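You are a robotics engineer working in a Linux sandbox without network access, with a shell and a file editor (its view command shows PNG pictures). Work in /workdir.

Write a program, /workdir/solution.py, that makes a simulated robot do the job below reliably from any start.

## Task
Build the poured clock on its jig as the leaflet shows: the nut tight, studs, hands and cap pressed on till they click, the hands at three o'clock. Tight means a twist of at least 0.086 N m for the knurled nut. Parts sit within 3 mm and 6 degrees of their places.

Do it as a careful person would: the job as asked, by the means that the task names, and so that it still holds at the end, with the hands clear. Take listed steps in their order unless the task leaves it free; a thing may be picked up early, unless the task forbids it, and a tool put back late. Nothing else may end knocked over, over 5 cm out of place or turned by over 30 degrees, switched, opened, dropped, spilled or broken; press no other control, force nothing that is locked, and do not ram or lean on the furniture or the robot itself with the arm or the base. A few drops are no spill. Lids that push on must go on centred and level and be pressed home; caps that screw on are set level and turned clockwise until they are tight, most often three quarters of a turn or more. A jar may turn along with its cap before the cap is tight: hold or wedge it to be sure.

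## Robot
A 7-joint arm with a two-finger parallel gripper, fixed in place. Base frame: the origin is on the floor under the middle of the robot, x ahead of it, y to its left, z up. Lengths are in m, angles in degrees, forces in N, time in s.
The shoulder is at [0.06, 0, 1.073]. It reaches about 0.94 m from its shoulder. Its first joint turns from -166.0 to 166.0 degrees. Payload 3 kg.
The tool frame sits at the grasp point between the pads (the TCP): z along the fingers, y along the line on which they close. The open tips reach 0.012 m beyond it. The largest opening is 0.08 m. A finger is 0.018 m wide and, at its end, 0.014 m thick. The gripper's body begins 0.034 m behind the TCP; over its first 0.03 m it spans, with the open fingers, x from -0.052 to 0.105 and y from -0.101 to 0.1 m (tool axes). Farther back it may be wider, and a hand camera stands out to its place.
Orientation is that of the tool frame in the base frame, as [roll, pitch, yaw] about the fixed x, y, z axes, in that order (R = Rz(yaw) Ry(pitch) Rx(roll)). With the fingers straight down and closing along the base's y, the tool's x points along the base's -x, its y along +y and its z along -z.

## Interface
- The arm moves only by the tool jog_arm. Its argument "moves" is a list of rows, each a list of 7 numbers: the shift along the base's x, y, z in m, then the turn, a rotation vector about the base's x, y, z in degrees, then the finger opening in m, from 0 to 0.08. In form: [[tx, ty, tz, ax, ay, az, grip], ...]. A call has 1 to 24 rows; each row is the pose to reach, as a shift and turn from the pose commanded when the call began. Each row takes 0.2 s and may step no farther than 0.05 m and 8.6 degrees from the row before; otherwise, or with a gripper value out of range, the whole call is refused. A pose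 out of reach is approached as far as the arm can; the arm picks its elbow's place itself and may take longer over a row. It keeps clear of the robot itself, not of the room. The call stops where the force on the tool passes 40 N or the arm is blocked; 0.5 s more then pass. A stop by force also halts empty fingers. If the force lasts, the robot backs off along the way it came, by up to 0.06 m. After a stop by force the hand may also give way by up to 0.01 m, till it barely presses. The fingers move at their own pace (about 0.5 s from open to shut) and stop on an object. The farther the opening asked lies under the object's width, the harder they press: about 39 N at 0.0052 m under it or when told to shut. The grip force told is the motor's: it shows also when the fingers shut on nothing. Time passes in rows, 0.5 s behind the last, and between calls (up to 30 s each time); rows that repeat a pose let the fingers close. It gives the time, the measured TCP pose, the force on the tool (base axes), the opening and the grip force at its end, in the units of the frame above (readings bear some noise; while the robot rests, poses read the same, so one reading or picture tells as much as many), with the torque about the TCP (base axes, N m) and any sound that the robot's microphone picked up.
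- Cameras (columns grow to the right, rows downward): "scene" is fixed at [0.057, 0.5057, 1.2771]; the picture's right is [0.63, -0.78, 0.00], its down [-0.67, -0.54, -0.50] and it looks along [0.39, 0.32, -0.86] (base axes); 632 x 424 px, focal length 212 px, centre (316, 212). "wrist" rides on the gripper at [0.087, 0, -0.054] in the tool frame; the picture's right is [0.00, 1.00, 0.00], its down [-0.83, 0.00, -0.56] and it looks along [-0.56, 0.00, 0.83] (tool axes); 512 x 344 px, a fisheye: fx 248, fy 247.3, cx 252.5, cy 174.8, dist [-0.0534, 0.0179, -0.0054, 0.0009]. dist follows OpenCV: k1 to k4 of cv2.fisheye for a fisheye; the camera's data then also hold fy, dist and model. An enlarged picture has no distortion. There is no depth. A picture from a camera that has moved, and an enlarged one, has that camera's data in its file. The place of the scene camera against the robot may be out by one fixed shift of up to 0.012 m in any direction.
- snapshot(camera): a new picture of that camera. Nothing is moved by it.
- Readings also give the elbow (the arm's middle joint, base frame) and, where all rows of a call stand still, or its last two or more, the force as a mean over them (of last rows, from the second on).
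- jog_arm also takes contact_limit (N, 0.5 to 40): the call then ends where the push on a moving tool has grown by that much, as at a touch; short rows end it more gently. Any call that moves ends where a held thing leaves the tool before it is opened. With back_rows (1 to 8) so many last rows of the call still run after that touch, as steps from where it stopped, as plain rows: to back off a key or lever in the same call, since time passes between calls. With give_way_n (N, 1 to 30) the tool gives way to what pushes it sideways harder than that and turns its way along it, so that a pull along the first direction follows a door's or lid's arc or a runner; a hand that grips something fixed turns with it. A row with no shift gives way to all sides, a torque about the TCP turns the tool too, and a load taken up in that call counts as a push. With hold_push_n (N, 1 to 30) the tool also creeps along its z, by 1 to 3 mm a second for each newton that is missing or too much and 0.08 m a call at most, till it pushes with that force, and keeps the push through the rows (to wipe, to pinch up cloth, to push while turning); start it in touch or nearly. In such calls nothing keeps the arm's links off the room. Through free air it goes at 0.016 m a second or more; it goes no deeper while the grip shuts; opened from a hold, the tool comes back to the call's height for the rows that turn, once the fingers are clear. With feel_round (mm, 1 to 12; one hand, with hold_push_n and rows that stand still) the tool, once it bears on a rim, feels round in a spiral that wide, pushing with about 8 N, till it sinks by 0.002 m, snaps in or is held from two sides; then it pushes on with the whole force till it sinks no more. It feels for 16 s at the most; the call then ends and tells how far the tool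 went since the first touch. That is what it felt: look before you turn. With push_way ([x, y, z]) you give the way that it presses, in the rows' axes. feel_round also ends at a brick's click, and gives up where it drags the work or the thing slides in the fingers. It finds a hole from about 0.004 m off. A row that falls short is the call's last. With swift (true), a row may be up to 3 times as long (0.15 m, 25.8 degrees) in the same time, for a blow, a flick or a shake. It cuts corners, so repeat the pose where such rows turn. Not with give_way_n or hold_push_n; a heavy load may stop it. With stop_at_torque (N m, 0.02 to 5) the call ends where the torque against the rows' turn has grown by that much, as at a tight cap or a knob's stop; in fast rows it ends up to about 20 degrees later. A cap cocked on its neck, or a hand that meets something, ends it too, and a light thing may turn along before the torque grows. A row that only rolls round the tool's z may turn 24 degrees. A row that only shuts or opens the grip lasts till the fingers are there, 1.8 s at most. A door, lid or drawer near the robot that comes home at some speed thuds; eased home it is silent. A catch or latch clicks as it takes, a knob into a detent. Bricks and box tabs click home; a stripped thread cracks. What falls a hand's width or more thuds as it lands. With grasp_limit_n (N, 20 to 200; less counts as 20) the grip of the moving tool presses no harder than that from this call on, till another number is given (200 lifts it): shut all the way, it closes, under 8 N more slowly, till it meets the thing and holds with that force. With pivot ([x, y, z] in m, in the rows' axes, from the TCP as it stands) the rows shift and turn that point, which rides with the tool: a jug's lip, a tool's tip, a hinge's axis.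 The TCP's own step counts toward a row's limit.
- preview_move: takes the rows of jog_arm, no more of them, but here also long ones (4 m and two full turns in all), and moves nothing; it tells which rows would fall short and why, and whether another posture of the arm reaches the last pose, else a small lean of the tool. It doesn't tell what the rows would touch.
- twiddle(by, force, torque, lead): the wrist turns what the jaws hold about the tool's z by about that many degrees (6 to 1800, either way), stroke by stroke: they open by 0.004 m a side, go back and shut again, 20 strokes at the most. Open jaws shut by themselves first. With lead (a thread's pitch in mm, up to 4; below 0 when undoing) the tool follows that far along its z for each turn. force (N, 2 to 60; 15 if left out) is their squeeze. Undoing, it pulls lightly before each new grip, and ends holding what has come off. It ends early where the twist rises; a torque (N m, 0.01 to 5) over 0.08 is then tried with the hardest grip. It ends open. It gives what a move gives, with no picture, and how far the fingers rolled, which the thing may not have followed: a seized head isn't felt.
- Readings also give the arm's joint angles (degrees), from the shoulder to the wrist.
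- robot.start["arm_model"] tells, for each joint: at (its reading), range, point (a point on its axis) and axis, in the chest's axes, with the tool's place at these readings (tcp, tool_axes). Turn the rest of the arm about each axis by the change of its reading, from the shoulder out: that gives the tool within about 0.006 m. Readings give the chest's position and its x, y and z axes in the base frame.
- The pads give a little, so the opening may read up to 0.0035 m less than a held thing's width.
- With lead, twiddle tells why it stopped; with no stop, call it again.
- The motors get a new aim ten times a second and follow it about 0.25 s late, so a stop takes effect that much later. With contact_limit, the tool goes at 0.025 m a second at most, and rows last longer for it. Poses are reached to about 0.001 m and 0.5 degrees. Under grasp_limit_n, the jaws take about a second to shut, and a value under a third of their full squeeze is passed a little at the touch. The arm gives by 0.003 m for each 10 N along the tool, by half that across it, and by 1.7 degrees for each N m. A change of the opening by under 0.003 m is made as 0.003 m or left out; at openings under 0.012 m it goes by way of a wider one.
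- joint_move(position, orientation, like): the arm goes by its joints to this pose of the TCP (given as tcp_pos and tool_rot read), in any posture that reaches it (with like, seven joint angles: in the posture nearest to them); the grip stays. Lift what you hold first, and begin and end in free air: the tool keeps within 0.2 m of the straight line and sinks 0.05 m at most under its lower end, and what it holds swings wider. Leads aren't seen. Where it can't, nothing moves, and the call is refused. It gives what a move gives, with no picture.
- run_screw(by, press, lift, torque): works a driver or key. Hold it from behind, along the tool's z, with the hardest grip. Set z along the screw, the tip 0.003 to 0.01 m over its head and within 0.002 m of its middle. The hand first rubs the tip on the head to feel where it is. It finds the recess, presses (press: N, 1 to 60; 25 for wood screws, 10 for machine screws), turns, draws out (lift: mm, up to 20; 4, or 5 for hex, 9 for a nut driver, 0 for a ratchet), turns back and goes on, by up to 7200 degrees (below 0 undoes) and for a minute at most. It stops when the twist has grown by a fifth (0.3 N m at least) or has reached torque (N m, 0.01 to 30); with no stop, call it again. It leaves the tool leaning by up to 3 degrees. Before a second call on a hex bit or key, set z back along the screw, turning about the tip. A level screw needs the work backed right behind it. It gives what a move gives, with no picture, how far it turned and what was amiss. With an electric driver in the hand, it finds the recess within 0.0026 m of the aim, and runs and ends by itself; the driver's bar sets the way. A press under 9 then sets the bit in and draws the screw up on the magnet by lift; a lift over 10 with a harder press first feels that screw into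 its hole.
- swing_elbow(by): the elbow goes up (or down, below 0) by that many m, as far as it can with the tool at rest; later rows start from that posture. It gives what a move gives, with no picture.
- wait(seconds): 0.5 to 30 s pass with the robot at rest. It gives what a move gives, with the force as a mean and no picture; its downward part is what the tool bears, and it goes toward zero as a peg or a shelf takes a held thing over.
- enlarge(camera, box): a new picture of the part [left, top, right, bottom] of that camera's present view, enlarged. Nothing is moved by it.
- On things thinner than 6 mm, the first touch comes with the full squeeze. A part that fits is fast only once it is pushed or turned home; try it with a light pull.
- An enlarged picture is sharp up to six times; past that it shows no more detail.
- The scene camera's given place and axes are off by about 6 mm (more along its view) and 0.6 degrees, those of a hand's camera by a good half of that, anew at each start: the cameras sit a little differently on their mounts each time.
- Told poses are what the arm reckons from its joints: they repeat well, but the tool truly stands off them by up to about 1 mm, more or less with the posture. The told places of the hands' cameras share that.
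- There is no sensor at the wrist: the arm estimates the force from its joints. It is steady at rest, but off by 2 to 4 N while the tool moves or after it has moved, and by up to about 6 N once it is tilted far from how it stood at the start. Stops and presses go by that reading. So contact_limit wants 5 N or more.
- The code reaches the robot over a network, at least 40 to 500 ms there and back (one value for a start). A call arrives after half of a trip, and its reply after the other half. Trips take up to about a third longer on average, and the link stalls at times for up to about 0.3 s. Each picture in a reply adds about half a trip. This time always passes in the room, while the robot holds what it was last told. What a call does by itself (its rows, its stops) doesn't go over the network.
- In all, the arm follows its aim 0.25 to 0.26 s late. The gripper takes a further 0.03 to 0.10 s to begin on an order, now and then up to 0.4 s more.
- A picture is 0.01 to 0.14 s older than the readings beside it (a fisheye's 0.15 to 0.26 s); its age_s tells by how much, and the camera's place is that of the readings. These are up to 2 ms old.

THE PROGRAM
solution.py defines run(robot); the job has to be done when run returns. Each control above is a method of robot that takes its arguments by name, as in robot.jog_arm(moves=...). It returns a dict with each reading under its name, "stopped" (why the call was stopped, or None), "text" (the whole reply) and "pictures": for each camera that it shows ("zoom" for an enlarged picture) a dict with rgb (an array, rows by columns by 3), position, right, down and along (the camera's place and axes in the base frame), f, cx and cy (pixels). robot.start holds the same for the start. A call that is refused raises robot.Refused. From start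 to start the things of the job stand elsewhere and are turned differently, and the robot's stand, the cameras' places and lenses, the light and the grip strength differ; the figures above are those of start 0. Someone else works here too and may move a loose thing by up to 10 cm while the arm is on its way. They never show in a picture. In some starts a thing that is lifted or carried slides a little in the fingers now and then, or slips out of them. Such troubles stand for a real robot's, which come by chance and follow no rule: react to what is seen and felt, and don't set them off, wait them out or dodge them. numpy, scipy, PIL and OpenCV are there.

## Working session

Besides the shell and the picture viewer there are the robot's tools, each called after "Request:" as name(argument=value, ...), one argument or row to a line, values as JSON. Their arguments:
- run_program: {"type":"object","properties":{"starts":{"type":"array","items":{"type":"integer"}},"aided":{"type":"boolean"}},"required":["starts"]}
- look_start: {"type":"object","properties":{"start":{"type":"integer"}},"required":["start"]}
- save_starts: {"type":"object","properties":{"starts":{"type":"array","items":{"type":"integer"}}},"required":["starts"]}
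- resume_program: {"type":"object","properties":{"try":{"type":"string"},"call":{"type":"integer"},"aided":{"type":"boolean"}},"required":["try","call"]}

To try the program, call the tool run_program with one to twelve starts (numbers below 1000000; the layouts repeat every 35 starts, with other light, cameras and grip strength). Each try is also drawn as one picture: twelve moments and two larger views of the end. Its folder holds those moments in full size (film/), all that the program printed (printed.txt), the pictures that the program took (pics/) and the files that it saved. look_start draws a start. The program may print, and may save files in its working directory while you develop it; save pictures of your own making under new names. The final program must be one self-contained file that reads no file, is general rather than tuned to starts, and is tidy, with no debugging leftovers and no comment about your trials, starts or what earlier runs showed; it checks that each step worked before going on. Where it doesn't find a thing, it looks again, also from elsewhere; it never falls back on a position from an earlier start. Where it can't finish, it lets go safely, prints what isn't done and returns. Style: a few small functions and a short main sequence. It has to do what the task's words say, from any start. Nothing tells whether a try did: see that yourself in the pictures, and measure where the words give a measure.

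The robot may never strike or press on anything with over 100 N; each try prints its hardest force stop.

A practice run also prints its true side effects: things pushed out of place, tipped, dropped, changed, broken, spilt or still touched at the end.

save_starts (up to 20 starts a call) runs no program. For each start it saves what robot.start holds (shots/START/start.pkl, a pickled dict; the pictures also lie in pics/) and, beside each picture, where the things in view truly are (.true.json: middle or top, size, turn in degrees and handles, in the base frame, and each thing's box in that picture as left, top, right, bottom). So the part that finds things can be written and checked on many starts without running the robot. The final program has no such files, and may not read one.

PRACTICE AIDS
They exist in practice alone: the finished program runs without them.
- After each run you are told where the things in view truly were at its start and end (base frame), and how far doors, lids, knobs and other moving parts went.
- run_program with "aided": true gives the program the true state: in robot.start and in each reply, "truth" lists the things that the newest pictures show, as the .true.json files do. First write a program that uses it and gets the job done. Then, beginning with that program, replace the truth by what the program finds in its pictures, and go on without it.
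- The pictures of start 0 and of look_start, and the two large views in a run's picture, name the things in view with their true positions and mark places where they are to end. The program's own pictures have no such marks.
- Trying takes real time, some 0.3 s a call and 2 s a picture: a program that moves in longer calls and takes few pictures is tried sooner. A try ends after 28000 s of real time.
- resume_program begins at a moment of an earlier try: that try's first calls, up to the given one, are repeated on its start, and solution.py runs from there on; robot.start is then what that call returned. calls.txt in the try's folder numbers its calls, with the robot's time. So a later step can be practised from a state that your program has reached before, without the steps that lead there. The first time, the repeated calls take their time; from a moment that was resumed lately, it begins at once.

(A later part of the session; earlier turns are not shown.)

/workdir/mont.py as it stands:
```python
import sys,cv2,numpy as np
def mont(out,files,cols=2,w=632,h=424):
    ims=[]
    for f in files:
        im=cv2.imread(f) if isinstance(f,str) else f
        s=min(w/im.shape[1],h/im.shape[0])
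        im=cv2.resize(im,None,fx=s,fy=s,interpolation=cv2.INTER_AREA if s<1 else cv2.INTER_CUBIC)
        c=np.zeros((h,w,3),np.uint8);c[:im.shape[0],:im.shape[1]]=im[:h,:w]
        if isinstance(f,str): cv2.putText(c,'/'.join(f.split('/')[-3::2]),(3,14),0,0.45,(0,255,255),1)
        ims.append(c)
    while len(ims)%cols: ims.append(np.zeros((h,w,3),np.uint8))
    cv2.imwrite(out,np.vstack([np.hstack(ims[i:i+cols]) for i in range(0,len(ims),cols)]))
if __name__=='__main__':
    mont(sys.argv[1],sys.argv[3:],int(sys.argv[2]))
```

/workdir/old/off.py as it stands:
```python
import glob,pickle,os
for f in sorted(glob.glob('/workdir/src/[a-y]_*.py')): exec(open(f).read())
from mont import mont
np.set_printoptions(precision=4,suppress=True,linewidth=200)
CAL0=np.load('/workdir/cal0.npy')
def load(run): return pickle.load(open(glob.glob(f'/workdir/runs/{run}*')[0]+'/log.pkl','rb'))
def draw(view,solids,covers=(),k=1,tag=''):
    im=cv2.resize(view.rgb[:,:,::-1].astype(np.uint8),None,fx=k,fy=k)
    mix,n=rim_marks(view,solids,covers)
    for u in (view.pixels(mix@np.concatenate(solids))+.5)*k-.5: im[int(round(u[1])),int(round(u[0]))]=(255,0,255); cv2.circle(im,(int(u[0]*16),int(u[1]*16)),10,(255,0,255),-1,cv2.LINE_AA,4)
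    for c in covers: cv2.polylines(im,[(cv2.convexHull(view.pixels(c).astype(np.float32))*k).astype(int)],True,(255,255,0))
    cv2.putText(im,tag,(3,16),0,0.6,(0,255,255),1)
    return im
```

```bash
cd /workdir && cat src/f_steps.py
```

```text
# ---------------------------------------------------------------- the steps

def any_turn(point):
    return [Pose(point, axes) for axes in all_round(15)]


def look_round(bench):
    """Finds the jig and the leaflet, and sets the camera right."""
    find_jig(bench)
    for spot in SPOTS:
        bench.survey(spot)
    find_leaflet(bench)
    calibrate(bench)
    measure_jig(bench)
    seen = [sighting for spot in SPOTS for sighting in bench.sightings(spot, MOVEMENT)]
    if seen:
        case = grid((-0.03, 0.03), (-0.03, 0.03), 0.002, 0.006).reshape(-1, 3)
        movement = max(seen, key=lambda sighting: sighting[0])[1]
        bench.arm.things['movement'] = movement @ np.concatenate([case, disc(0.008, 0.043)])


def spindle_in_nest(bench):
    """Where the spindle stands, if the movement is down in the nest; else None."""
    top = bench.jig + CASE_TOP * UP
    views = bench.stereo(top.pos + 0.025 * UP, 0.03)
    spindle, quality = fit(views, SPINDLE, top, [0.002, 0.002, 0.003, 0.01, 0.01, 0.01], (0.002, 0.001, 0.0006))
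    return spindle if quality > 0.4 and spindle.apart(top)[0] < 0.003 else None


def seat_movement(bench):
    """Its top then tells by how much the fingertips stand lower here than the arm reckons."""
    bench.arm.things.pop('movement', None)
    spindle = bench.left_at is not None and spindle_in_nest(bench)
    if not spindle:
        put_in(bench, MOVEMENT, destination([bench.jig + MOVEMENT.seat * UP], NEST_TOP, MOVEMENT.snug))
        release(bench)
        spindle = spindle_in_nest(bench)
    sag = touch(bench, at_height(spindle.pos, CASE_TOP), 0.016) if spindle else np.inf
    if abs(sag) > 0.003:
        raise Trouble('it is not down in the nest')
    bench.spindle, bench.sag = at_height(spindle.pos, 0), sag
    bench.arm.things['spindle'] = bench.spindle + disc(0.002, SPINDLE_TOP)
    bench.fitted.append(bench.spindle)


def stud_in_the_way(bench):
    """A loose stud that the face would cover or hem in, or None."""
    for spot in SPOTS[0], SPOTS[3]:
        bench.survey(spot)
        seen = [(score, kind, pose.pos) for kind in (GOLD_STUD, WHITE_STUD)
                for score, pose in bench.sightings(spot, kind)]
        for score, kind, point in sorted(seen, key=lambda sighting: -sighting[0]):
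            distance = flat(point - bench.spindle)
            racked = distance > 0.11 and on_wood(bench.surveys[spot], point)
            least = 0.56 if on_lugs(bench, point) or point[2] > REST_TOP else 0.42
            if score > least and 0.03 < distance < 0.16 and not racked:
                part = examine(bench, kind, point)
                if part:
                    return part


def clear_studs(bench):
    for _ in range(12):
        part = stud_in_the_way(bench)
        if not part:
            return
        if part.kind.tipped:
            stand_up(bench, part)
        else:
            carry(bench, part, destination(any_turn(free_rack_hole(bench) + 0.005 * UP), RACK_TOP, 0.003))
            release(bench)


def washer_is_on(bench, kind):
    return abs(touch(bench, at_height(bench.spindle, kind.seat + kind.top), 0.012)) < 0.001


def put_washer(bench, kind):
    """A washer that left the fingers over the spindle may have fallen into its place."""
    if bench.left_at is not None and flat(bench.left_at - bench.spindle) < 0.02 and washer_is_on(bench, kind):
        return
    put_in(bench, kind, destination(any_turn(at_height(bench.spindle, kind.seat + 0.003)), SPINDLE_TOP, kind.snug))
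    release(bench)
    if not washer_is_on(bench, kind):
        raise Trouble('it does not lie on its seat')


def scoop(face, lift, slope, opening):
    """The tool on its side, its lower finger under the face's tip, which it has tipped up by lift degrees."""
    edge = face @ ([0, 0.04, -0.008] - turned(-lift, 0, 0) @ [0, 0.131, 0])
    return Pose(edge, tool_axes(face.yaw + 180, 0, 90 - slope)) @ Pose([0, -opening / 2, 0.008])


def guide(arm, steps, trail):
    """Follows steps and adds them to a trail; where the hand is held up, it goes back along the whole trail."""
    trail += steps
    if not arm.follow(steps):
        here = np.argmin([pose.apart(arm.pose)[0] for pose, _ in trail])
        arm.follow([(pose, arm.grip) for pose in path(arm.aim, trail[here][0], 0.005)] + trail[here::-1])
        raise Trouble('the hand was held up')


def take_face(bench):
    """Slips a finger under the face's tip, tips it up on its rest and pinches it; gives the hand's trail."""
    arm, face, trail = bench.arm, find_face(bench), []
    face = ring_pose([bench.look(face.pos, 0.075, height=0.2, lean=5, pitch=15)], face)
    face = level(at_height(face.pos, REST_TOP + 0.008), face.yaw)
    under = scoop(face, 0, 48, 0.05) + -0.0015 * UP
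    before = under + -0.045 * face.axes[:, 1]
    aside = max(wrap(face.yaw + 150 - bearing(before.pos - SHOULDER)), 0)
    arm.travel(Pose(before.pos + 0.12 * UP, tool_axes(face.yaw + 180 - aside, 0, 55)), 0.05)
    if not (arm.move(before + 0.1 * UP) and arm.move(before, step=0.005, contact_limit=8)):
        raise Trouble('the hand met something')
    guide(arm, [(pose, 0.05) for pose in path(before, under, 0.005) + [under] * 2], trail)
    tipping = [*np.linspace((0, 48, 0.05), (8, 42, 0.04), 9), *np.linspace((8, 42, 0.04), (12, 37, 0.028), 7)]
    guide(arm, [(scoop(face, *state), state[2]) for state in tipping] + [(scoop(face, 12, 37, 0.02), 0.0)] * 6, trail)
    guide(arm, [(scoop(face, *state), 0.0) for state in np.linspace((12, 37, 0.02), (22, 25, 0.009), 11)], trail)
    lifted = Pose(at_height(arm.aim.pos, 0.875), tool_axes(face.yaw + 180, 0, 80))
    guide(arm, [(pose, 0.0) for pose in path(arm.aim, lifted, 0.008) + [lifted]], trail)
    if arm.opening < 0.003:
        raise Trouble('it is not in the fingers')
    return trail


def face_in_hand(bench):
    """The pose of the face's middle in the tool's frame, from its outline seen edge on."""
    views = [bench.eye.enlarge(box) for box in ([192, 0, 312, 110], [192, 220, 312, 340])]
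    middle = Pose([0, 0.083, 0])
    outline = kind('face', BLACK, [middle @ np.concatenate(HALVES) + 0.004 * UP])
    pinch, quality = fit(views, outline, views[0].tool @ Pose(axes=turned(90, 0, 0)),
                         [0.002, 0.004, 0.001, 1, 1, 5], (0.006, 0.003, 0.001, 0.0006))
    return views[0].tool.inverse() @ pinch @ middle


def lay_face(bench):
    """Threads the face onto the spindle, sloping as the hand needs it, and lets its tip down by opening."""
    def tool(z, slope):
        return Pose(at_height(bench.spindle, z), jig.axes @ turned(-slope, 0, 0)) @ hold.inverse()

    arm, jig, hold = bench.arm, bench.jig, Pose([0, 0, 0.083], turned(90, 0, 0))
    trail = take_face(bench)
    guide(arm, [(pose, 0.0) for pose in path(arm.aim, tool(0.846, 10), 0.02) + [tool(0.846, 10)]], trail)
    hold = face_in_hand(bench)
    guide(arm, [(pose, 0.0) for pose in path(arm.aim, tool(0.828, 10), 0.005) + [tool(0.828, 10)]], trail)
    threading = [*np.linspace((0.828, 10), (0.824, 10), 4), *np.linspace((0.824, 10), (0.8065, 16), 14)]
    guide(arm, [(tool(*state), 0.0) for state in threading], trail)
    openings = 0.012, 0.012, 0.016, 0.02, 0.02, *np.linspace(0.024, 0.06, 10), 0.06
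    arm.follow([(arm.aim, opening) for opening in openings])
    arm.follow([(pose, 0.08) for pose in path(arm.aim, arm.aim + -0.045 * jig.axes[:, 1], 0.004)])
    arm.rise(0.92)
    arm.things['face'] = face_points(level(at_height(bench.spindle, FACE_TOP), jig.yaw))


def measure_face(bench):
    goal = level(at_height(bench.spindle, FACE_TOP), bench.jig.yaw)
    face = ring_pose([bench.look(goal.pos, 0.07, turn=turn) for turn in (0, 90)], goal)
    if flat(face.pos - goal.pos) > 0.003 or face.apart(goal)[1] > 6 or face.tilt() > 1.2:
        raise Trouble('the face does not lie on the jig as it should')
    bench.face = level(at_height(face.pos, 0), face.yaw)


def seat_face(bench):
    """Presses the face down over the bush with a fingertip on either side of the spindle."""
    arm, top = bench.arm, at_height(bench.spindle, FACE_TOP)
    arm.travel(Pose(top + 0.05 * UP, tool_axes(bench.jig.yaw + 180)), 0.016)
    for width in (2, 3, 4):
        if touch(bench, top, 0.016, 10) < 0.001:
            break
        arm.follow([(arm.aim, arm.grip)] * 3, hold_push_n=12, feel_round=width, push_way=[0, 0, -1])
    measure_face(bench)


def twiddle(bench, by, torque):
    """Turns the nut from a centred grip; tells whether it met this twist."""
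    arm = bench.arm
    arm.move(Pose(at_height(bench.spindle, 0.8015), tool_axes(attitude(arm.aim)[2])), step=0.003, rest=1)
    reply = arm.robot.twiddle(by=by, force=15, lead=1.25, torque=torque)
    arm.read(reply)
    arm.aim, arm.grip, arm.rests = arm.pose, NUT.width + 0.012, 0
    arm.set_grip(arm.grip)
    arm.unwind()
    return 'twist' in str(reply['stopped'])


def start_nut(bench):
    seat = at_height(bench.spindle, NUT.seat)
    put_in(bench, NUT, destination(any_turn(seat + 0.0075 * UP), SPINDLE_TOP, NUT.snug))
    release(bench)


def find_nut(bench):
    """The nut's middle, once it is down on the washer."""
    seat = Pose(at_height(bench.spindle, NUT.seat))
    nut, quality = fit(bench.stereo(seat.pos, 0.025), NUT, seat, SPREAD)
    if quality < 0.4 or nut.pos[2] > NUT.seat + 0.002:
        raise Trouble('the nut is not down')
    return nut.pos


def tighten_nut(bench):
    """Runs the nut down, then tries it twice more, as hard as the pads bear without slipping."""
    bench.arm.travel(Pose(at_height(bench.spindle, 0.83), tool_axes(bearing(bench.spindle - SHOULDER) + 45)), 0.032)
    bench.arm.unwind()
    for by, torques in (720, [0.12] * 5), *[(90, [0.2, 0.2, 0.16, 0.14, 0.12])] * 2:
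        if not any(twiddle(bench, by, torque) for torque in torques):
            raise Trouble('it does not get tight')
    find_nut(bench)


def press_home(bench, tool):
    """Presses the held part on till it clicks; if the grip is too weak for that, the fingertips do it."""
    arm, kind = bench.arm, bench.held.kind
    top = tool @ bench.held.hold.pos + kind.top * UP
    press(arm, tool)
    release(bench)
    if not clicked(arm):
        height = touch(bench, top, 0.007 if kind.holes else 0.0)
        if height > kind.snug or not (press(arm, arm.aim + -height * UP) or touch(bench, top, arm.grip) < 0.0009):
            raise Trouble(f'the {kind.name} does not click')


def set_stud(bench, hour):
    kind = WHITE_STUD if hour % 3 else GOLD_STUD
    seat = bench.face @ HOURS[hour] + kind.seat * UP
    press_home(bench, put_in(bench, kind, destination(any_turn(seat), FACE_TOP, kind.snug, RING)))
    bench.arm.things[hour] = seat + disc(kind.width / 2, kind.top)[::3]
    bench.fitted.append(seat)


def measure_dial(bench):
    """The work has some play in the jig, so the spindle and the hours are found anew."""
    bench.spindle = at_height(find_nut(bench), 0)
    guess = level(at_height(bench.spindle, WHITE_STUD.seat), bench.face.yaw)
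    studs, quality = fit([bench.look(guess.pos, 0.07)], WHITE_STUDS, guess, SPREAD, (0.004, 0.002, 0.001, 0.0006))
    if quality < 0.4:
        raise Trouble('the studs do not show where they should')
    bench.face = level(bench.spindle, studs.yaw)


def on_spindle(bench, kind, goal):
    """The part that sits on the spindle about as its goal has it, or None."""
    views, turns = bench.stereo(goal.pos, kind.size + 0.015), [0] if kind is CAP else range(-40, 41, 5)
    fits = [fit(views, kind, goal.nudged([0, 0, z, 0, 0, turn]), SPREAD) for z, turn in product((0, 0.005), turns)]
    pose, quality = best(fits)
    if quality > 0.55 and flat(pose.pos - goal.pos) < 0.003:
        return Record(kind=kind, pose=level(pose.pos, pose.yaw), views=views)


def check_seat(bench, kind, goal):
    part = on_spindle(bench, kind, goal)
    if not part or part.pose.apart(goal)[0] > 0.003 or part.pose.apart(goal)[1] > 6:
        raise Trouble(f'the {kind.name} does not sit as it should')
    bench.face = level(at_height(part.pose.pos, 0), bench.face.yaw)


def point_hand(bench, part, goal):
    """Grips a hand that sits loose on the spindle and turns it to its hour; gives the tool's pose for its seat."""
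    arm, ways = bench.arm, [Pose((TIPS - 0.0025) * UP, tool_axes(turn)) for turn in (0, 180)]
    grasp(bench, part, min(ways, key=lambda grip: abs(wrist_turn(goal @ grip))), part.kind.width)
    check_grip(bench)
    hub = arm.aim @ bench.held.hold.pos
    arm.move(Pose(hub, goal.axes) @ bench.held.hold.inverse(), rest=1)
    return arm.aim + (goal.pos[2] - hub[2]) * UP


def set_hand(bench, kind, hour):
    """A hand that has clicked no longer turns, so it is first laid on loose and looked at."""
    goal = bench.face @ level(kind.seat * UP, bearing(HOURS[hour]))
    part = bench.left_at is not None and on_spindle(bench, kind, goal)
    if not part and not clicked(bench.arm):
        put_in(bench, kind, destination([goal], SPINDLE_TOP, kind.snug))
        release(bench)
        part = on_spindle(bench, kind, goal)
    if part and not clicked(bench.arm):
        press_home(bench, point_hand(bench, part, goal))
        if not clicked(bench.arm):
            turn_over(bench, on_spindle(bench, kind, goal) or part)
            raise Trouble('it lay the wrong way up')
    check_seat(bench, kind, goal)
    bench.arm.things[kind.name] = goal @ kind.corners


def set_cap(bench):
    goal = bench.face + CAP.seat * UP
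    if not clicked(bench.arm):
        press_home(bench, put_in(bench, CAP, destination(any_turn(goal.pos), SPINDLE_TOP, CAP.snug)))
    check_seat(bench, CAP, goal)


STEPS = [('the look round', look_round),
         ('the movement', seat_movement),
         ('clearing the jig', clear_studs),
         ('the rubber washer', put_washer, RUBBER),
         ('the face', lay_face),
         ('seating the face', seat_face),
         ('the brass washer', put_washer, BRASS),
         ('the nut', start_nut),
         ('tightening the nut', tighten_nut),
         ('finding the holes', measure_face),
         *[(f'the stud at {hour}', set_stud, hour) for hour in (12, 3, 6, 9, 1, 2, 4, 5, 7, 8, 10, 11)],
         ('finding the spindle', measure_dial),
         ('the hour hand', set_hand, HOUR_HAND, 3),
         ('the minute hand', set_hand, MINUTE_HAND, 12),
         ('the cap', set_cap)]


def run(robot):
    bench = Bench(robot)
    for done, (name, *step) in enumerate(STEPS):
        try:
            persist(bench, *step)
        except (Trouble, robot.Refused) as trouble:
            print(f'Stopped at {name}: {trouble}. Not done:', ', '.join(left[0] for left in STEPS[done:]))
            break
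    with suppress(Trouble, robot.Refused):
        let_go(bench)
        bench.arm.rise(0.95)
```

```bash
cd /workdir && cat src/e_handle.py
```

```text
# ---------------------------------------------------------------- taking and placing

PLAY = 0.008


def crowding(tool, opening, obstacles):
    near = obstacles[(flat(obstacles - tool.pos) < 0.2) & (obstacles[:, 2] > tool.pos[2] - TIPS - 0.0005)]
    room = clearances(tool, opening, near)
    return np.maximum(0.005 - room, 0).sum() + 3 * np.maximum(-room, 0).sum()


def awkwardness(tool, opening, *obstacles):
    """How badly a pose of the tool suits the room round it and the arm."""
    crowded = sum(crowding(tool, opening, points) for points in obstacles)
    lowness = max(0.765 - (tool @ [[0.112, 0, -0.042], [0, -0.102, -0.035], [0, 0.102, -0.035]])[:, 2].min(), 0)
    twist = wrist_turn(tool)
    return 1000 * (crowded + 5 * lowness + max(overreach(tool), 0)) + 3 * (twist / 135) ** 8 + abs(twist + 60) / 200


def surroundings(bench, part):
    points = np.concatenate([bench.arm.obstacles(), clutter(bench, part)])
    return points[flat(points - part.pose.pos) < 0.2]


def choose_grip(bench, part, goals):
    """The tool's pose in the part's frame, and the width there, that suit best where it lies and where it goes."""
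    obstacles, options = [surroundings(bench, part), *bench.snags], []
    pitches = (0, -8, 8, -16, 16) + (24, 32) * int(bench.way_out(part.pose.pos).any())
    for (turn, width, tips), pitch in product(part.kind.grips, pitches):
        middle = Pose(tips, tool_axes(turn, pitch)) @ Pose([0, 0, -TIPS])
        later = min(awkwardness(goal @ middle, 0) for goal in goals[::3])
        roll = np.degrees(np.arcsin((part.pose @ middle).axes[2, 1]))
        if part.kind.rights_itself:
            middle = Pose(tips, tool_axes(turn, pitch, roll)) @ Pose([0, 0, -TIPS])
        askew = abs(pitch) / 8 + abs(roll) / (4 if part.kind.rights_itself else 1) + 100 * tips[2]
        askew += 150 * flat(tips) + 300 * abs(width - part.kind.width)
        for shift in (0, -0.005, 0.005) + (-0.008, 0.008) * bool(part.kind.tipped):
            grip = middle @ Pose([shift, 0, 0])
            dip = max(tips[2] - 0.001 - (grip @ [[-0.009, 0, TIPS], [0.009, 0, TIPS]])[:, 2].min(), 0)
            cost = awkwardness(part.pose @ (grip + dip * UP), width + PLAY, *obstacles)
            options.append((cost + later + askew + 300 * abs(shift) + 1000 * dip, grip + dip * UP, width))
    return min(options, key=lambda option: option[0])[1:]


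def safe_height(bench, tool):
    """The least height at which the tool in this pose, and the held part, clear what stands on the table."""
    points, kind, part = bench.arm.obstacles(), bench.held.kind, tool @ bench.held.hold
    under = points[flat(points - part.pos) < kind.size + 0.015, 2].max(initial=REST_TOP)
    tool += (under + 0.008 - (part @ kind.corners)[:, 2].min()) * UP
    while not bench.arm.is_clear(tool, bench.held.width):
        tool += 0.005 * UP
    return tool.pos[2]


def ferry(bench, goal):
    """Carries the held part gently and no higher than need be, and ends in this pose of the tool."""
    arm = bench.arm
    poses = [arm.aim] + path(arm.aim, goal, 0.015, True)
    rows = np.arange(len(poses))
    ramps = 0.015 * np.maximum(np.abs(rows - rows[:, None]) - 1, 0)
    heights = np.max([safe_height(bench, pose) for pose in poses] - ramps, axis=1)
    poses = [Pose(at_height(pose.pos, z), pose.axes) for pose, z in zip(poses, heights)]
    arm.go(path(arm.aim, poses[0], 0.02) + poses[1:] + path(poses[-1], goal, 0.01), arm.grip)


def drag_out(bench, part):
    """Sets a corner of the shut fingers on a part that they can't get round, and draws it toward more room."""
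    def room(way):
        gaps = [flat(beside - top - far * way).min(initial=0.025) for far in (0.008, 0.016, 0.03)]
        return sum(gaps) - 0.012 * way @ bench.jig.axes[:, 1]

    arm, points, top = bench.arm, surroundings(bench, part), part.pose @ [0, 0, part.kind.top]
    beside = points[points[:, 2] > part.pose.pos[2] - 0.003]
    shift = max(0.02, 0.8 * part.kind.size) * max(unit(np.arange(0, 360, 15.0)), key=room)
    tools = [Pose(top, tool_axes(yaw, 25, 12 * side)) @ Pose([0.009, -0.014 * side, -TIPS])
             for yaw, side in product(range(0, 360, 15), (-1, 1))]
    tool = min(tools, key=lambda tool: awkwardness(tool, 0, points) + awkwardness(tool + shift, 0, points))
    arm.rise()
    arm.set_grip(0.0)
    arm.travel(tool + 0.025 * UP)
    arm.sink(tool + -0.008 * UP, 5)
    arm.move(arm.aim + shift, step=0.002, hold_push_n=5, push_way=[0, 0, -1])
    arm.rise()
    bench.snags = []


def grasp(bench, part, grip, width):
    """Grips a part after a last look at it."""
    arm, kind = bench.arm, part.kind
    arm.travel(part.pose @ grip @ Pose([0, 0, -0.045]), width + PLAY)
    view = bench.eye.zoom(part.pose.pos, kind.size + 0.008)
    pose, _ = fit([*part.views, view], kind, part.pose, SPREAD, (0.0015, 0.0008))
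    if fit([view], kind, pose, SPREAD / 4, [0.001])[1] < 0.3 and not bench.way_out(pose.pos).any():
        raise Trouble('it is no longer where it was')
    pose = Pose(pose.pos, turned(0, 0, pose.yaw - part.pose.yaw) @ part.pose.axes)
    if arm.sink(pose @ grip) > max(0.004 if kind.tipped else 0.0025, 0.0015 - (grip @ [0, 0, TIPS])[2]):
        reach = (width + PLAY) / 2 + 0.007
        bench.snags.append(arm.pose @ block((-0.005, 0.005), (-reach, reach), [TIPS]))
        if sum(flat(snag - pose.pos).min() < 0.04 for snag in bench.snags) > 1:
            drag_out(bench, part)
        raise Trouble('the fingers met something')
    arm.follow([(arm.aim, max(width - 0.0005, kind.squeeze + 0.0035))] + [(arm.aim, kind.squeeze)] * 3)
    hold = arm.pose.inverse() @ pose
    squared = turned(-np.degrees(np.arcsin(hold.axes[1, 2])), 0, 0) @ hold.axes
    bench.held = Record(kind=kind, width=width, hold=Pose(hold.pos * [1, 0, 1], squared), home=arm.aim)


def take(bench, part, grip, width):
    arm, way = bench.arm, bench.way_out(part.pose.pos)
    grasp(bench, part, grip, width)
    if way.any():
        arm.move(arm.aim + 0.015 * way + 0.003 * UP, step=0.004)
    arm.rise(safe_height(bench, arm.aim))
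    check_grip(bench)


def is_held(bench):
    arm, width, kind = bench.arm, bench.held.width, bench.held.kind
    least = max(min(width, kind.width) - 0.0045, kind.squeeze + 0.0007)
    return least < arm.opening < width + 0.002 and 'left the tool' not in str(arm.reply['stopped'])


def check_grip(bench):
    if not is_held(bench):
        raise Trouble('it is not in the fingers')


def take_aim(bench, goal, place, lean):
    """Finds how the part sits in the fingers now, and where the place's mark is; gives the tool's pose for the goal.

    lean: by about how much the part may have tipped in the fingers."""
    held, tool = bench.held, bench.arm.pose
    check_grip(bench)
    view = bench.eye.zoom(tool @ held.hold.pos - 0.008 * UP, held.kind.size + 0.016)
    pose, quality = fit([view], held.kind, view.tool @ held.hold, [0.0006, 0.0006, 0.002, lean, lean, 3],
                        (0.003, 0.003, 0.001, 0.0006))
    if quality > 0.4:
        held.hold = view.tool.inverse() @ pose
    if place.mark:
        mark, quality = fit([view], place.mark, Pose(at_height(goal.pos, place.rim)), [0.002, 0.002, 0, 0, 0, 0])
        goal = Pose(at_height(mark.pos, goal.pos[2]), goal.axes) if quality > 0.6 else goal
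    return goal @ held.hold.inverse()


def destination(goals, rim, snug, mark=None):
    """Where a part goes: its possible poses, the height that it has to pass, and what shows at that height."""
    return Record(goals=goals, rim=rim, snug=snug, mark=mark)


def lower(bench, place):
    """Lowers the held part into the handiest goal; gives the tool's pose for that goal."""
    arm, held = bench.arm, bench.held
    goal = min(place.goals,
               key=lambda goal: awkwardness(goal @ held.hold.inverse(), held.width + PLAY, arm.obstacles()))
    over = (place.rim + 0.003 - (goal @ held.kind.corners)[:, 2].min()) * UP
    ferry(bench, goal @ held.hold.inverse() + over + 0.012 * UP)
    for attempt, lean in enumerate((1.5, 3 if place.mark else 6, 6, 6)):
        tool = take_aim(bench, goal, place, lean)
        arm.move(tool + over, step=0.005, rest=1)
        arm.settle()
        if arm.sink(tool, 6) < place.snug:
            return tool
        if attempt or not place.mark:
            arm.follow([(arm.aim, arm.grip)] * 3, hold_push_n=9, feel_round=2 + attempt / 2, push_way=[0, 0, -1])
            tool = Pose(at_height(arm.pose.pos, tool.pos[2]), tool.axes)
            if arm.pose.pos[2] < tool.pos[2] or arm.sink(tool, 6) < place.snug:
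                return tool
        arm.rise(tool.pos[2] + over[2] + 0.012)
    raise Trouble('it did not find its way in')


def release(bench):
    bench.arm.set_grip(bench.held.width + PLAY)
    bench.held = None


def carry(bench, part, place):
    """Takes a part and lowers it into a place, still held."""
    take(bench, part, *choose_grip(bench, part, place.goals))
    return lower(bench, place)


def take_tipped(bench, part, heel):
    """Takes a part from the table with the tool tipped back, the fingers' lowest corners at x = heel."""
    corner = Pose([heel, 0, part.kind.bottom + 0.0008], tool_axes(180, 47))
    take(bench, part, corner @ Pose([0.009, 0, -TIPS]), part.kind.width)


def stand_up(bench, part):
    """Lays a part in the open. If it has fallen over, the tipped hand then takes it and is tipped back.

    A stud goes into the rack, but one that stands on its head is only laid on its side. Gives where the part is put."""
    spot, heading = open_spot(bench), bench.jig.yaw + 75
    racked = part.kind.tipped < 180 and 'stud' in part.kind.name
    foot = free_rack_hole(bench) - 0.005 * UP if racked else spot
    carry(bench, part, destination([level(spot - part.kind.bottom * UP, heading)], TABLE, 0.02))
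    release(bench)
    laid = examine(bench, part.kind, spot + 0.015 * UP)
    if laid and laid.kind.tipped == part.kind.tipped == 180:
        laid.pose = level(laid.pose.pos, heading)
    elif not laid or laid.kind.tipped % 180 == 0 or part.kind.tipped == 180 or abs(wrap(laid.pose.yaw - heading)) > 35:
        return spot + 0.015 * UP
    kind = laid.kind
    take_tipped(bench, laid, -0.002 if kind.tipped == 180 else -0.0045)
    goal = level(foot, bench.jig.yaw - 90) @ Pose([0.0007, 0, 0], turned(0, min(kind.tipped, 73), 0)) @ Pose(-kind.foot)
    lower(bench, destination([goal], foot[2] + 0.005, 0.003 if racked else 0.02))
    release(bench)
    return at_height(foot, 0.755)


def turn_over(bench, part):
    """Lays a clock hand in the open, holds it point down a little past upright, and lets it topple over."""
    laid = examine(bench, part.kind, stand_up(bench, part))
    if laid:
        take_tipped(bench, laid, -0.001)
        hub = level(at_height(laid.pose.pos, TABLE + 0.062), bench.jig.yaw + 180) @ Pose(axes=turned(0, 100, 0))
        ferry(bench, hub @ bench.held.hold.inverse())
        release(bench)


def is_hemmed_in(bench, part, place):
    """Tells whether the part can only be taken far from its middle, or at a steep slant."""
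    grip = choose_grip(bench, part, place.goals)[0]
    return flat(grip.pos) > 0.012 or abs(grip.axes[2, 0]) > 0.35


def put_in(bench, kind, place):
    """Finds a part of this kind and lowers it into its place, still held."""
    part = find(bench, kind, place.goals[0].pos)
    for _ in range(3):
        if part and (part.kind.tipped or is_hemmed_in(bench, part, place)):
            part = examine(bench, kind, stand_up(bench, part))
    if not part or part.kind.tipped:
        raise Trouble('it did not stay upright')
    return carry(bench, part, place)


def clicked(arm):
    return arm.heard.rfind('snap') > arm.heard.rfind('pop')


def press(arm, tool):
    """Presses ever harder toward this pose of the tool until something snaps or slides, then eases off."""
    for depth in np.arange(1, 7) * 0.003:
        if clicked(arm) or arm.reply['force'][2] > 26 or arm.pose.pos[2] < tool.pos[2] - 0.0015:
            break
        arm.move(tool + -depth * UP, step=0.0012, contact_limit=32)
    arm.move(Pose(at_height(tool.pos, arm.pose.pos[2]), tool.axes))
    return clicked(arm)


def touch(bench, point, opening, force=6):
    """Sets the fingertips, this far apart, down on what lies under a point; gives how far over the point that is."""
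    arm = bench.arm
    tool = within_reach(Pose(point + (TIPS + bench.sag) * UP, tool_axes(attitude(arm.aim)[2])), point)
    arm.move(raised(arm.aim, tool.pos[2] + 0.014))
    arm.move(raised(tool, arm.aim.pos[2]))
    arm.set_grip(opening)
    arm.sink(tool + -0.004 * UP, force)
    return arm.pose.pos[2] - tool.pos[2]


def let_go(bench):
    """Puts back what is still in the fingers, notes where the work was left, and lifts the hand clear."""
    arm = bench.arm
    if bench.held and is_held(bench):
        with suppress(Trouble):
            ferry(bench, bench.held.home + 0.02 * UP)
            arm.sink(bench.held.home)
    bench.held, bench.left_at = None, arm.pose.pos
    arm.set_grip(min(max(arm.opening + PLAY, 0.02), 0.08))
    arm.rise()


def persist(bench, step, *details):
    """Does a step, and after trouble does it again from its start."""
    bench.left_at, bench.snags, bench.arm.heard = None, [], ''
    for _ in range(8):
        try:
            return step(bench, *details)
        except Trouble as trouble:
            print(f'{step.__name__}: {trouble}')
            let_go(bench)
    raise Trouble(f'{step.__name__} failed again and again')
```

```bash
cd /workdir && cat mk.sh; ls src; cat src/z*.py; cat lg.sh; cat off.py | head -40
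```

```text
#!/bin/sh
cat src/[a-y]_*.py > final.py; cat final.py devlib.py $1 > solution.py; python3 -c "import ast;ast.parse(open('/workdir/solution.py').read())"; wc -l final.py
a_base.py
b_see.py
c_kit.py
d_find.py
e_handle.py
f_steps.py
#!/bin/sh
# condensed log
d=$(ls -d runs/$1 runs/$1_* 2>/dev/null | head -1); f=$d/log.txt; [ -f $f ] || f=$d/printed.txt
grep -v "fit grasp .* \[[0-9]*\] \|fit free_rack\|fit on_spindle" $f | sed -e 's/moved \[[^]]*\] [0-9.]*//; s/; the commanded pose.*//; s/  */ /g; s/jog_arm //; s/stopped in //' | cut -c1-${2:-150}
import glob,pickle,os,time
for f in sorted(glob.glob('/workdir/src/[a-y]_*.py')): exec(compile(open(f).read(),f,'exec'))
from mont import mont
np.set_printoptions(precision=4,suppress=True,linewidth=200)
def rundir(run): return sorted(glob.glob(f'/workdir/runs/{run}*'),key=len)[0]
def load(run): return pickle.load(open(rundir(run)+'/log.pkl','rb'))
MOUNT0=Pose([0.0866,0,-0.0536],Rotation.from_matrix(np.array([[0.0, -0.827, -0.5622], [1.0, 0.0, 0.0], [0.0, -0.5622, 0.827]])).as_matrix())
def oldview(c,mount=MOUNT0,table=None):
    tool=camera_pose(c)@MOUNT0.inverse(); v=View(c,tool@mount,table); v.tool=tool; return v
def draw(view,kind=None,pose=None,k=1,tag=''):
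    im=cv2.resize(view.picture['rgb'][:,:,::-1].astype(np.uint8),None,fx=k,fy=k)
    if kind and pose:
        S=[pose@s for s in kind.solids]; mix,n=outline(view,S)
        for u in (view.pixels(mix@np.concatenate(S))+.5)*k-.5: cv2.circle(im,(int(u[0]*16),int(u[1]*16)),14,(255,0,255),-1,cv2.LINE_AA,4)
    cv2.putText(im,tag,(3,20),0,0.7,(0,255,255),2)
    return im
def classes(view):
    t=view.image.transpose(2,0,1)
    im=GOLD.share(*t)[...,None]*[0,220,255]+WHITE.share(*t)[...,None]*[255,255,255]+BLACK.share(*t)[...,None]*[255,60,0]+WOOD.share(*t)[...,None]*[0,0,140]
    return np.clip(im,0,255).astype(np.uint8)
def unpickle(path):
    if not os.path.exists(path): return []
    out=[]
    with open(path,'rb') as f:
        while True:
            try: out.append(pickle.load(f))
            except EOFError: return out
class Run:
    def __init__(s,name):
        s.dir=rundir(name); s.raw={v['n']:v for v in unpickle(s.dir+'/views.pkl')}; s.fits=unpickle(s.dir+'/fits.pkl'); s.states=unpickle(s.dir+'/states.pkl')
    def view(s,n):
        r=s.raw[n]; p=dict(r['picture']); p['rgb']=cv2.imdecode(p['rgb'],1); v=View(p,Pose(*r['camera']),r['table']); v.tool=Pose(*r['tool']); v.n=n; v.truth=r['truth']; v.tag=r['tag']; return v
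    def bench(s,k=-1):
        st=s.states[k]; P=lambda p:None if p is None else Pose(p[0],np.array(p[1]))
        b=Bench.__new__(Bench); b.arm=Arm.__new__(Arm); b.arm.things=st['things']; b.jig=P(st['jig']); b.face=P(st['face']); b.spindle=st['spindle']; b.surveys={}; b.eye=Record(mount=P(st['mount']),told=P(st['told'])); return b
    def pic(s,n):
        v=s.view(n); fs=[f for f in s.fits if n in f['views']]
        if not fs: return draw(v,tag=f'{n} {v.tag[:22]}')
        f=fs[-1]; return draw(v,Record(solids=f['solids']),Pose(*f['pose']),tag=f"{n} {f['who'][:14]} {f['q']:.2f}")
def sheet(ims,cols=4,size=400,name='m'):cat: 'src/z*.py': No such file or directory
```

```bash
cd /workdir && cat devlib.py; cp solution.py old/solution_045.py; cat src/c_kit.py
```

```text
# ================= development hooks
import pickle,sys,traceback,time
T0=time.time()
np.set_printoptions(precision=4,suppress=True,linewidth=200)
DEV=Record(step=0,n=0,pic=0,t=0,truth=[],bench=None,views=[])
KNOWN={'time_s','tcp_pos','tool_rot','force','moment','opening','grip_force','joint angles','elbow','stopped','text','pictures','truth','mean force','chest position','chest axes',"joints allow a turn about the tool's z of",'arm_model','stops so far'}
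_print=print
def say(*a):
    with open('log.txt','a') as f: _print(f'[{DEV.n} {DEV.t:.0f}]',*a,*([f'real {time.time()-T0:.0f} cpu {time.process_time():.0f}'] if a[0] in('==','end') else []),file=f)
def print(*a): say('!!',*a); _print(f'[{DEV.n}]',' '.join(map(str,a))[:110])
class Spy:
    def __init__(s,robot): 
        s._r=robot; s.start=dict(robot.start); s.Refused=robot.Refused
        if 'wrist' not in s.start.get('pictures',{}): s.start['pictures']=robot.snapshot(camera='wrist')['pictures']
        s.start.setdefault('arm_model',{'range':[0]*6+[[-209,119]]})
    def __getattr__(s,k):
        f=getattr(s._r,k)
        def g(**kw):
            r=f(**kw); DEV.n+=1; DEV.t=r.get('time_s',DEV.t)
            if r.get('truth') is not None: DEV.truth=r['truth']
            x={k:v for k,v in r.items() if k not in KNOWN and not k.startswith('stopped in')}
            if k not in('snapshot','enlarge') and (r['stopped'] or x or kw.get('contact_limit',0)>30): say('   #',k,r.get('tcp_pos'),'F',r.get('force'),'w',r.get('opening'),(r['stopped'] or '').replace('the force on the tool changed by as much as was asked','touch')[:70],x or '')
            return r
        return g
def _wrap(name,before=None,after=None):
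    f=globals()[name]
    def g(*a,**k):
        if before: before(*a,**k)
        r=f(*a,**k)
        if after: after(r,*a,**k)
        return r
    g.__name__=name; globals()[name]=g
_enl=Eye.enlarge
def _enlarge(s,box):
    v=_enl(s,box); DEV.pic+=1; v.n=DEV.pic; fr=sys._getframe(1); names=[]
    while fr and len(names)<3:
        if fr.f_code.co_name not in('g','zoom','look','stereo','<listcomp>','persist'): names.append(fr.f_code.co_name)
        fr=fr.f_back
    p=dict(v.picture); p['rgb']=cv2.imencode('.jpg',p['rgb'],[cv2.IMWRITE_JPEG_QUALITY,95,cv2.IMWRITE_JPEG_SAMPLING_FACTOR,cv2.IMWRITE_JPEG_SAMPLING_FACTOR_444])[1]
    with open('views.pkl','ab') as f: pickle.dump(dict(n=v.n,call=DEV.n,tag='/'.join(names),picture=p,camera=(v.camera.pos,v.camera.axes),tool=(v.tool.pos,v.tool.axes),table=v.table,truth=DEV.truth),f)
    return v
Eye.enlarge=_enlarge
def _truth(kind,pose):
    c=[x for x in DEV.truth if kind.name.split()[0] in x['name'] and kind.name.split()[-1] in x['name'] and flat(np.array(x['centre'])-pose.pos)<0.04]
    if not c: return ''
    x=min(c,key=lambda x:flat(np.array(x['centre'])-pose.pos)); return f"| true {np.round((np.array(x['centre'])-pose.pos)*1e3,1)} yaw {x['yaw']} tilt {x['tilt']} z {x['foot_top_z']}"
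def _fit(r,views,kind,guess,*a):
    who=sys._getframe(2).f_code.co_name
    if who.startswith('<') or who=='best_fit': return
    d=guess.inverse()@r[0]
    with open('fits.pkl','ab') as f: pickle.dump(dict(who=who,views=[v.n for v in views],kind=kind.name,solids=kind.solids,guess=(guess.pos,guess.axes),pose=(r[0].pos,r[0].axes),q=r[1]),f)
    say('  fit',who,kind.name+(f'({kind.tipped})' if kind.tipped else ''),[v.n for v in views],r[0].pos,f'yaw {r[0].yaw:.1f} tilt {r[0].tilt():.1f} q {r[1]:.2f} moved',np.round((r[0].pos-guess.pos)*1e3,1),f'{guess.apart(r[0])[1]:.1f}',_truth(kind,r[0]))
_wrap('fit',after=_fit)
def _best(r,views,kind,guess):
    if r[1]<0.55: return
    with open('fits.pkl','ab') as f: pickle.dump(dict(who='examine',views=[v.n for v in views],kind=kind.name,solids=kind.solids,guess=(guess.pos,guess.axes),pose=(r[0].pos,r[0].axes),q=r[1]),f)
    say('  fit examine',kind.name,kind.tipped,[v.n for v in views],r[0].pos,f'yaw {r[0].yaw:.1f} tilt {r[0].tilt():.1f} q {r[1]:.2f}',_truth(kind,r[0]))
_wrap('best_fit',after=_best)
def _grip(r,bench,part,goals):
    g,w=r; t=part.pose@g
    say('  grip at',np.round(bench.jig.inverse()@part.pose.pos,3),'yaw',round(wrap(attitude(t)[2]-bench.jig.yaw-90)),'lean',round(flat(attitude(t))),'shift',round(g.inverse().pos[0]*1e3),'tips',round((g@[0,0,TIPS])[2]*1e3,1),'w',round(w,4),'clear',np.round(clearances(t,w+PLAY,np.array([p for p in np.concatenate([bench.arm.obstacles(),clutter(bench,part)]) if p[2]>t.pos[2]-TIPS-0.0005]))*1e3),'over',round(overreach(t)*1e3))
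_wrap("take",before=lambda b,part,g,w:_grip((g,w),b,part,None))
_wrap('take_aim',after=lambda r,b,*a:say('  held',b.held.hold.pos*1e3,'w',b.arm.opening,b.arm.reply['grip_force'],'aim-pose',(b.arm.aim.pos-b.arm.pose.pos)*1e3,[round(x) for x in b.arm.reply['joint angles']]))
_wrap('lower',after=lambda r,b,*a:say('  lowered: tool-goal',(b.arm.pose.pos-r.pos)*1e3,'F',b.arm.reply['force']))
_wrap('press',after=lambda r,arm,t:say('  pressed',r,(arm.pose.pos-t.pos)*1e3))
_wrap('touch',after=lambda r,*a:say('  touch',round(r*1e3,1)))
_wrap('on_spindle',after=lambda r,b,k,g:say('  on_spindle',k.name,r and ((r.pose.pos-g.pos)*1e3,round(wrap(r.pose.yaw-g.yaw),1),round(fit(r.views,k,r.pose,SPREAD)[1],2),_truth(k,r.pose))))
_wrap('calibrate',after=lambda r,b:say('  mount',(b.eye.told.inverse()@b.eye.mount).pos*1e3,b.eye.told.apart(b.eye.mount)[1]))
_wrap('find_leaflet',after=lambda r,b:say('  leaflet',b.jig.inverse()@b.arm.things['leaflet'][[0,-1]].ravel()[[0,1,2]].reshape(3),len(b.arm.things['leaflet'])/26*.008))
_wrap('guide',after=lambda r,arm,*a:say('  guide',[round(x) for x in arm.reply['joint angles']],arm.reply['force'],arm.opening))
def _state(b):
    S=lambda p:None if p is None else (p.pos.tolist(),p.axes.tolist())
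    with open('states.pkl','ab') as f: pickle.dump(dict(call=DEV.n,jig=S(b.jig),face=S(b.face),spindle=b.spindle,mount=S(b.eye.mount),told=S(b.eye.told),table=b.eye.table,things=b.arm.things,fitted=b.fitted,sag=b.sag,step=DEV.step),f)
for _n in ('look_round','clear_studs','stand_up','seat_movement','put_washer','lay_face','seat_face','measure_face','start_nut','tighten_nut','set_stud','measure_dial','set_hand','set_cap'):
    _wrap(_n,before=lambda b,*a,_n=_n:(say('==',_n,*[getattr(x,'name',x if isinstance(x,int) else '') for x in a]),_state(b)))
def _relink():
    for i,s in enumerate(STEPS): STEPS[i]=tuple(globals()[x.__name__] if callable(x) else x for x in s)
_relink()
_run=run
def run(robot):
    try: _run(Spy(robot))
    except Exception: traceback.print_exc(file=sys.stdout)
    say('end')
_str=Arm.straighten
def _straighten(s):
    j=s.reply['joint angles']; _str(s)
    if abs(j[2])>45: say('  straighten',j,s.reply['joint angles'])
Arm.straighten=_straighten


# ---------------------------------------------------------------- the kit

def disc(radius, *heights, at=(0.0, 0.0)):
    """Corners of a disc, or with two heights of a cylinder."""
    return np.concatenate([radius * unit(np.arange(0, 360, 10.0)) + [*at, z] for z in heights])


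def block(xs, ys, zs):
    return np.array(list(product(xs, ys, zs)))


def all_round(step, axes=np.eye(3)):
    return [turned(0, 0, yaw) @ axes for yaw in range(0, 360, step)]


def grips(width, tips=-0.0015, turns=range(0, 360, 15), x=0.0):
    """Ways to grip a part: the tool's yaw, the width between the pads, and where the fingertips go."""
    return [(turn, width, np.array([x, 0, tips])) for turn in turns]


def kind(name, colour, solids, holes=(), margin=0.003, postures=(np.eye(3),), **traits):
    """A kind of thing, made of convex solids. A part's origin is the middle of where it is gripped.

    squeeze: the opening asked to hold it; seat: its origin's height once it is fitted; snug: how far over
    its seat it first bears when it has found its way in; tipped: by how much it has fallen over;
    rights_itself: if it leans, the closing pads set it upright."""
    corners = np.concatenate(solids)
    traits = {'squeeze': 0.0, 'snug': 0.002, 'tipped': 0, 'rights_itself': False, **traits}
    return Record(name=name, colour=colour, solids=solids, holes=holes, margin=margin, postures=postures,
                  corners=corners, size=np.linalg.norm(corners, axis=1).max(), top=corners[:, 2].max(),
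                  bottom=corners[:, 2].min(), width=np.ptp(corners[:, 1]), **traits)


def fallen(upright, tipped):
    """The kind tipped over by so many degrees, with its foot toward x."""
    solids = [solid @ turned(0, tipped, 0) for solid in upright.solids]
    corners, ways = np.concatenate(solids), []
    for turn in range(0, 360, 15):
        across, along = unit(turn + 90.0), unit(float(turn))
        low, high = np.percentile(corners @ across, (0, 100))
        tips = (low + high) / 2 * across + 0.002 * along[0] * along + (corners[:, 2].min() + 0.002) * UP
        ways.append((turn, high - low, tips))
    return kind(upright.name, upright.colour, solids, postures=all_round(10), tipped=tipped,
                grips=ways + grips(0.009, 0.0032, (90, 270)) * (tipped == 90),
                foot=upright.bottom * turned(0, tipped, 0)[2])


def on_its_head(upright):
    return kind(upright.name, upright.colour, [solid * [1, 1, -1] for solid in upright.solids],
                grips=upright.grips, tipped=180, foot=np.array([upright.width / 2, 0, 0]))


def ring(name, colour, width, thickness, tips, **traits):
    return kind(name, colour, [disc(width / 2, -thickness / 2, thickness / 2)], [disc(0.0042, 0)],
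                grips=grips(width, tips), **traits)


def stud(name, colour, width, plain):
    """plain: how little the brightness varies over its top."""
    head = np.concatenate([disc(width / 2, -0.0045, 0.0037), disc(width / 2 - 0.0008, 0.0045)])
    peg = np.concatenate([disc(0.0025, -0.0045, -0.0097), disc(0.0015, -0.0115)])
    return kind(name, colour, [head, peg], grips=grips(width), seat=0.7895, snug=0.0059, plain=plain,
                rights_itself=True)


def hand(name, length, bore, seat):
    widths = (0.006, 0.003), (0.72 * length, 0.0045), (length, 0.0004)
    blade = np.concatenate([block([x], (-y, y), (-0.001, 0.001)) for x, y in widths])
    ways = [way for width, x in ((0.014, 0), (0.009, 0.02), (0.009, 0.03))
            for way in grips(width, -0.0025, (0, 180), x)]
    return kind(name, WHITE, [disc(0.007, -0.003, 0.003), blade], [disc(bore / 2, 0)], postures=all_round(6),
                grips=ways, seat=seat, snug=0.005)


RACK_TOP, PLATE_TOP, NEST_TOP, REST_TOP = 0.754, 0.758, 0.763, 0.772
CASE_TOP, FACE_TOP, SPINDLE_TOP = 0.774, 0.785, 0.816
WALLS = [block(xs, ys, (-0.005, 0)) for xs, ys in (
    ((-0.034, 0.034), (-0.034, -0.029)), ((-0.034, -0.029), (-0.034, 0.034)), ((0.029, 0.034), (-0.034, 0.034)),
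    ((-0.034, -0.0095), (0.029, 0.034)), ((0.0095, 0.034), (0.029, 0.034)))]
POSTS = [disc(radius, -0.005, top, at=(side * x, y)) for side in (-1, 1) for radius, top, x, y in (
    (0.006, 0.0125, 0.031, 0.0664), (0.006, 0.0125, 0.0707, 0.019), (0.006, 0.0125, 0.046, -0.046),
    (0.004, 0.025, 0.0288, -0.081))]
POSTS.append(disc(0.006, -0.005, 0.0125, at=(0, -0.08)))
NEST = kind('nest', BLACK, WALLS + POSTS, margin=0.006, postures=all_round(3))
PLATE = kind('jig', WOOD_ON_TABLE, [block((-0.085, 0.085), (-0.095, 0.095), [0])], margin=0.03,
             postures=all_round(15)[:12])
LEAFLET_FOOT = kind('leaflet', NOT_TABLE, [block((-0.12, 0.12), (0, 0.01), [0])], margin=0.01)
RACK_HOLE = kind('hole', DARK, [disc(0.0032, 0)], margin=0.004)

HOURS = 0.06 * unit(90 - 30.0 * np.arange(13))
HALVES = [np.concatenate([disc(0.0625, -0.008, 0, at=(x, 0.0292)), block([0], [-0.1034], (-0.008, 0))])
          for x in (-0.0442, 0.0442)]
FACE = kind('face', BLACK, HALVES, margin=0.015, postures=all_round(5))
RINGS = kind('face', CREAM, [disc(0.0046, 0) + mark for mark in HOURS[1:]],
             [disc(0.0027, 0) + mark for mark in HOURS[1:]])
RING = kind('ring', CREAM, [disc(0.0046, 0)])

CASE = np.concatenate([block((-0.028, 0.028), (-0.0265, 0.0265), (-0.0163, -0.0033)),
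                       block((-0.0265, 0.0265), (-0.028, 0.028), (-0.0163, -0.0033)),
                       block((-0.0265, 0.0265), (-0.0265, 0.0265), (-0.0178, -0.0018))])
MOVEMENT = kind('movement', BLACK, [CASE], margin=0.006, postures=all_round(6)[:15],
                grips=grips(0.008, 0.003), seat=0.7754)
SPINDLE = kind('spindle', BRIGHT,
               [disc(0.004, 0.013, 0.020), disc(0.00275, 0.020, 0.0295), disc(0.0017, 0.0295, 0.042)])
TAB_HOLE = kind('tab', UNLIKE_OUTSIDE, [disc(0.004, -0.0152, at=(0, 0.0402))])
RUBBER = ring('rubber washer', SOOT, 0.028, 0.003, tips=-0.003, squeeze=0.024, seat=0.7755)
BRASS = ring('brass washer', GOLD, 0.020, 0.0016, tips=-0.0023, squeeze=0.0165, seat=0.7858)
NUT = ring('nut', GOLD, 0.0218, 0.008, tips=-0.003, seat=0.7903)
GOLD_STUD = stud('gold stud', GOLD, 0.015, 0.045)
WHITE_STUD = stud('white stud', WHITE, 0.012, 0.024)
WHITE_STUDS = kind('studs', WHITE, [WHITE_STUD.solids[0] + HOURS[hour] for hour in range(12) if hour % 3])
HOUR_HAND = hand('hour hand', 0.040, 0.0055, 0.7992)
MINUTE_HAND = hand('minute hand', 0.054, 0.0034, 0.8065)
CAP = kind('cap', GOLD, [np.concatenate([disc(0.006, -0.0045, 0.0045), disc(0.002, 0.007)])],
           grips=grips(0.012, -0.002), seat=0.815, snug=0.004, rights_itself=True)
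FALLEN = [fallen(GOLD_STUD, 90), fallen(GOLD_STUD, 50), fallen(WHITE_STUD, 90), fallen(WHITE_STUD, 57), fallen(CAP, 90)]
PARTS = [MOVEMENT, RUBBER, BRASS, NUT, GOLD_STUD, WHITE_STUD, HOUR_HAND, MINUTE_HAND, CAP, *FALLEN]
```

```bash
cd /workdir && ./mk.sh && cmp final.py old/solution_045.py && echo same
```

```text
1459 final.py
same
```

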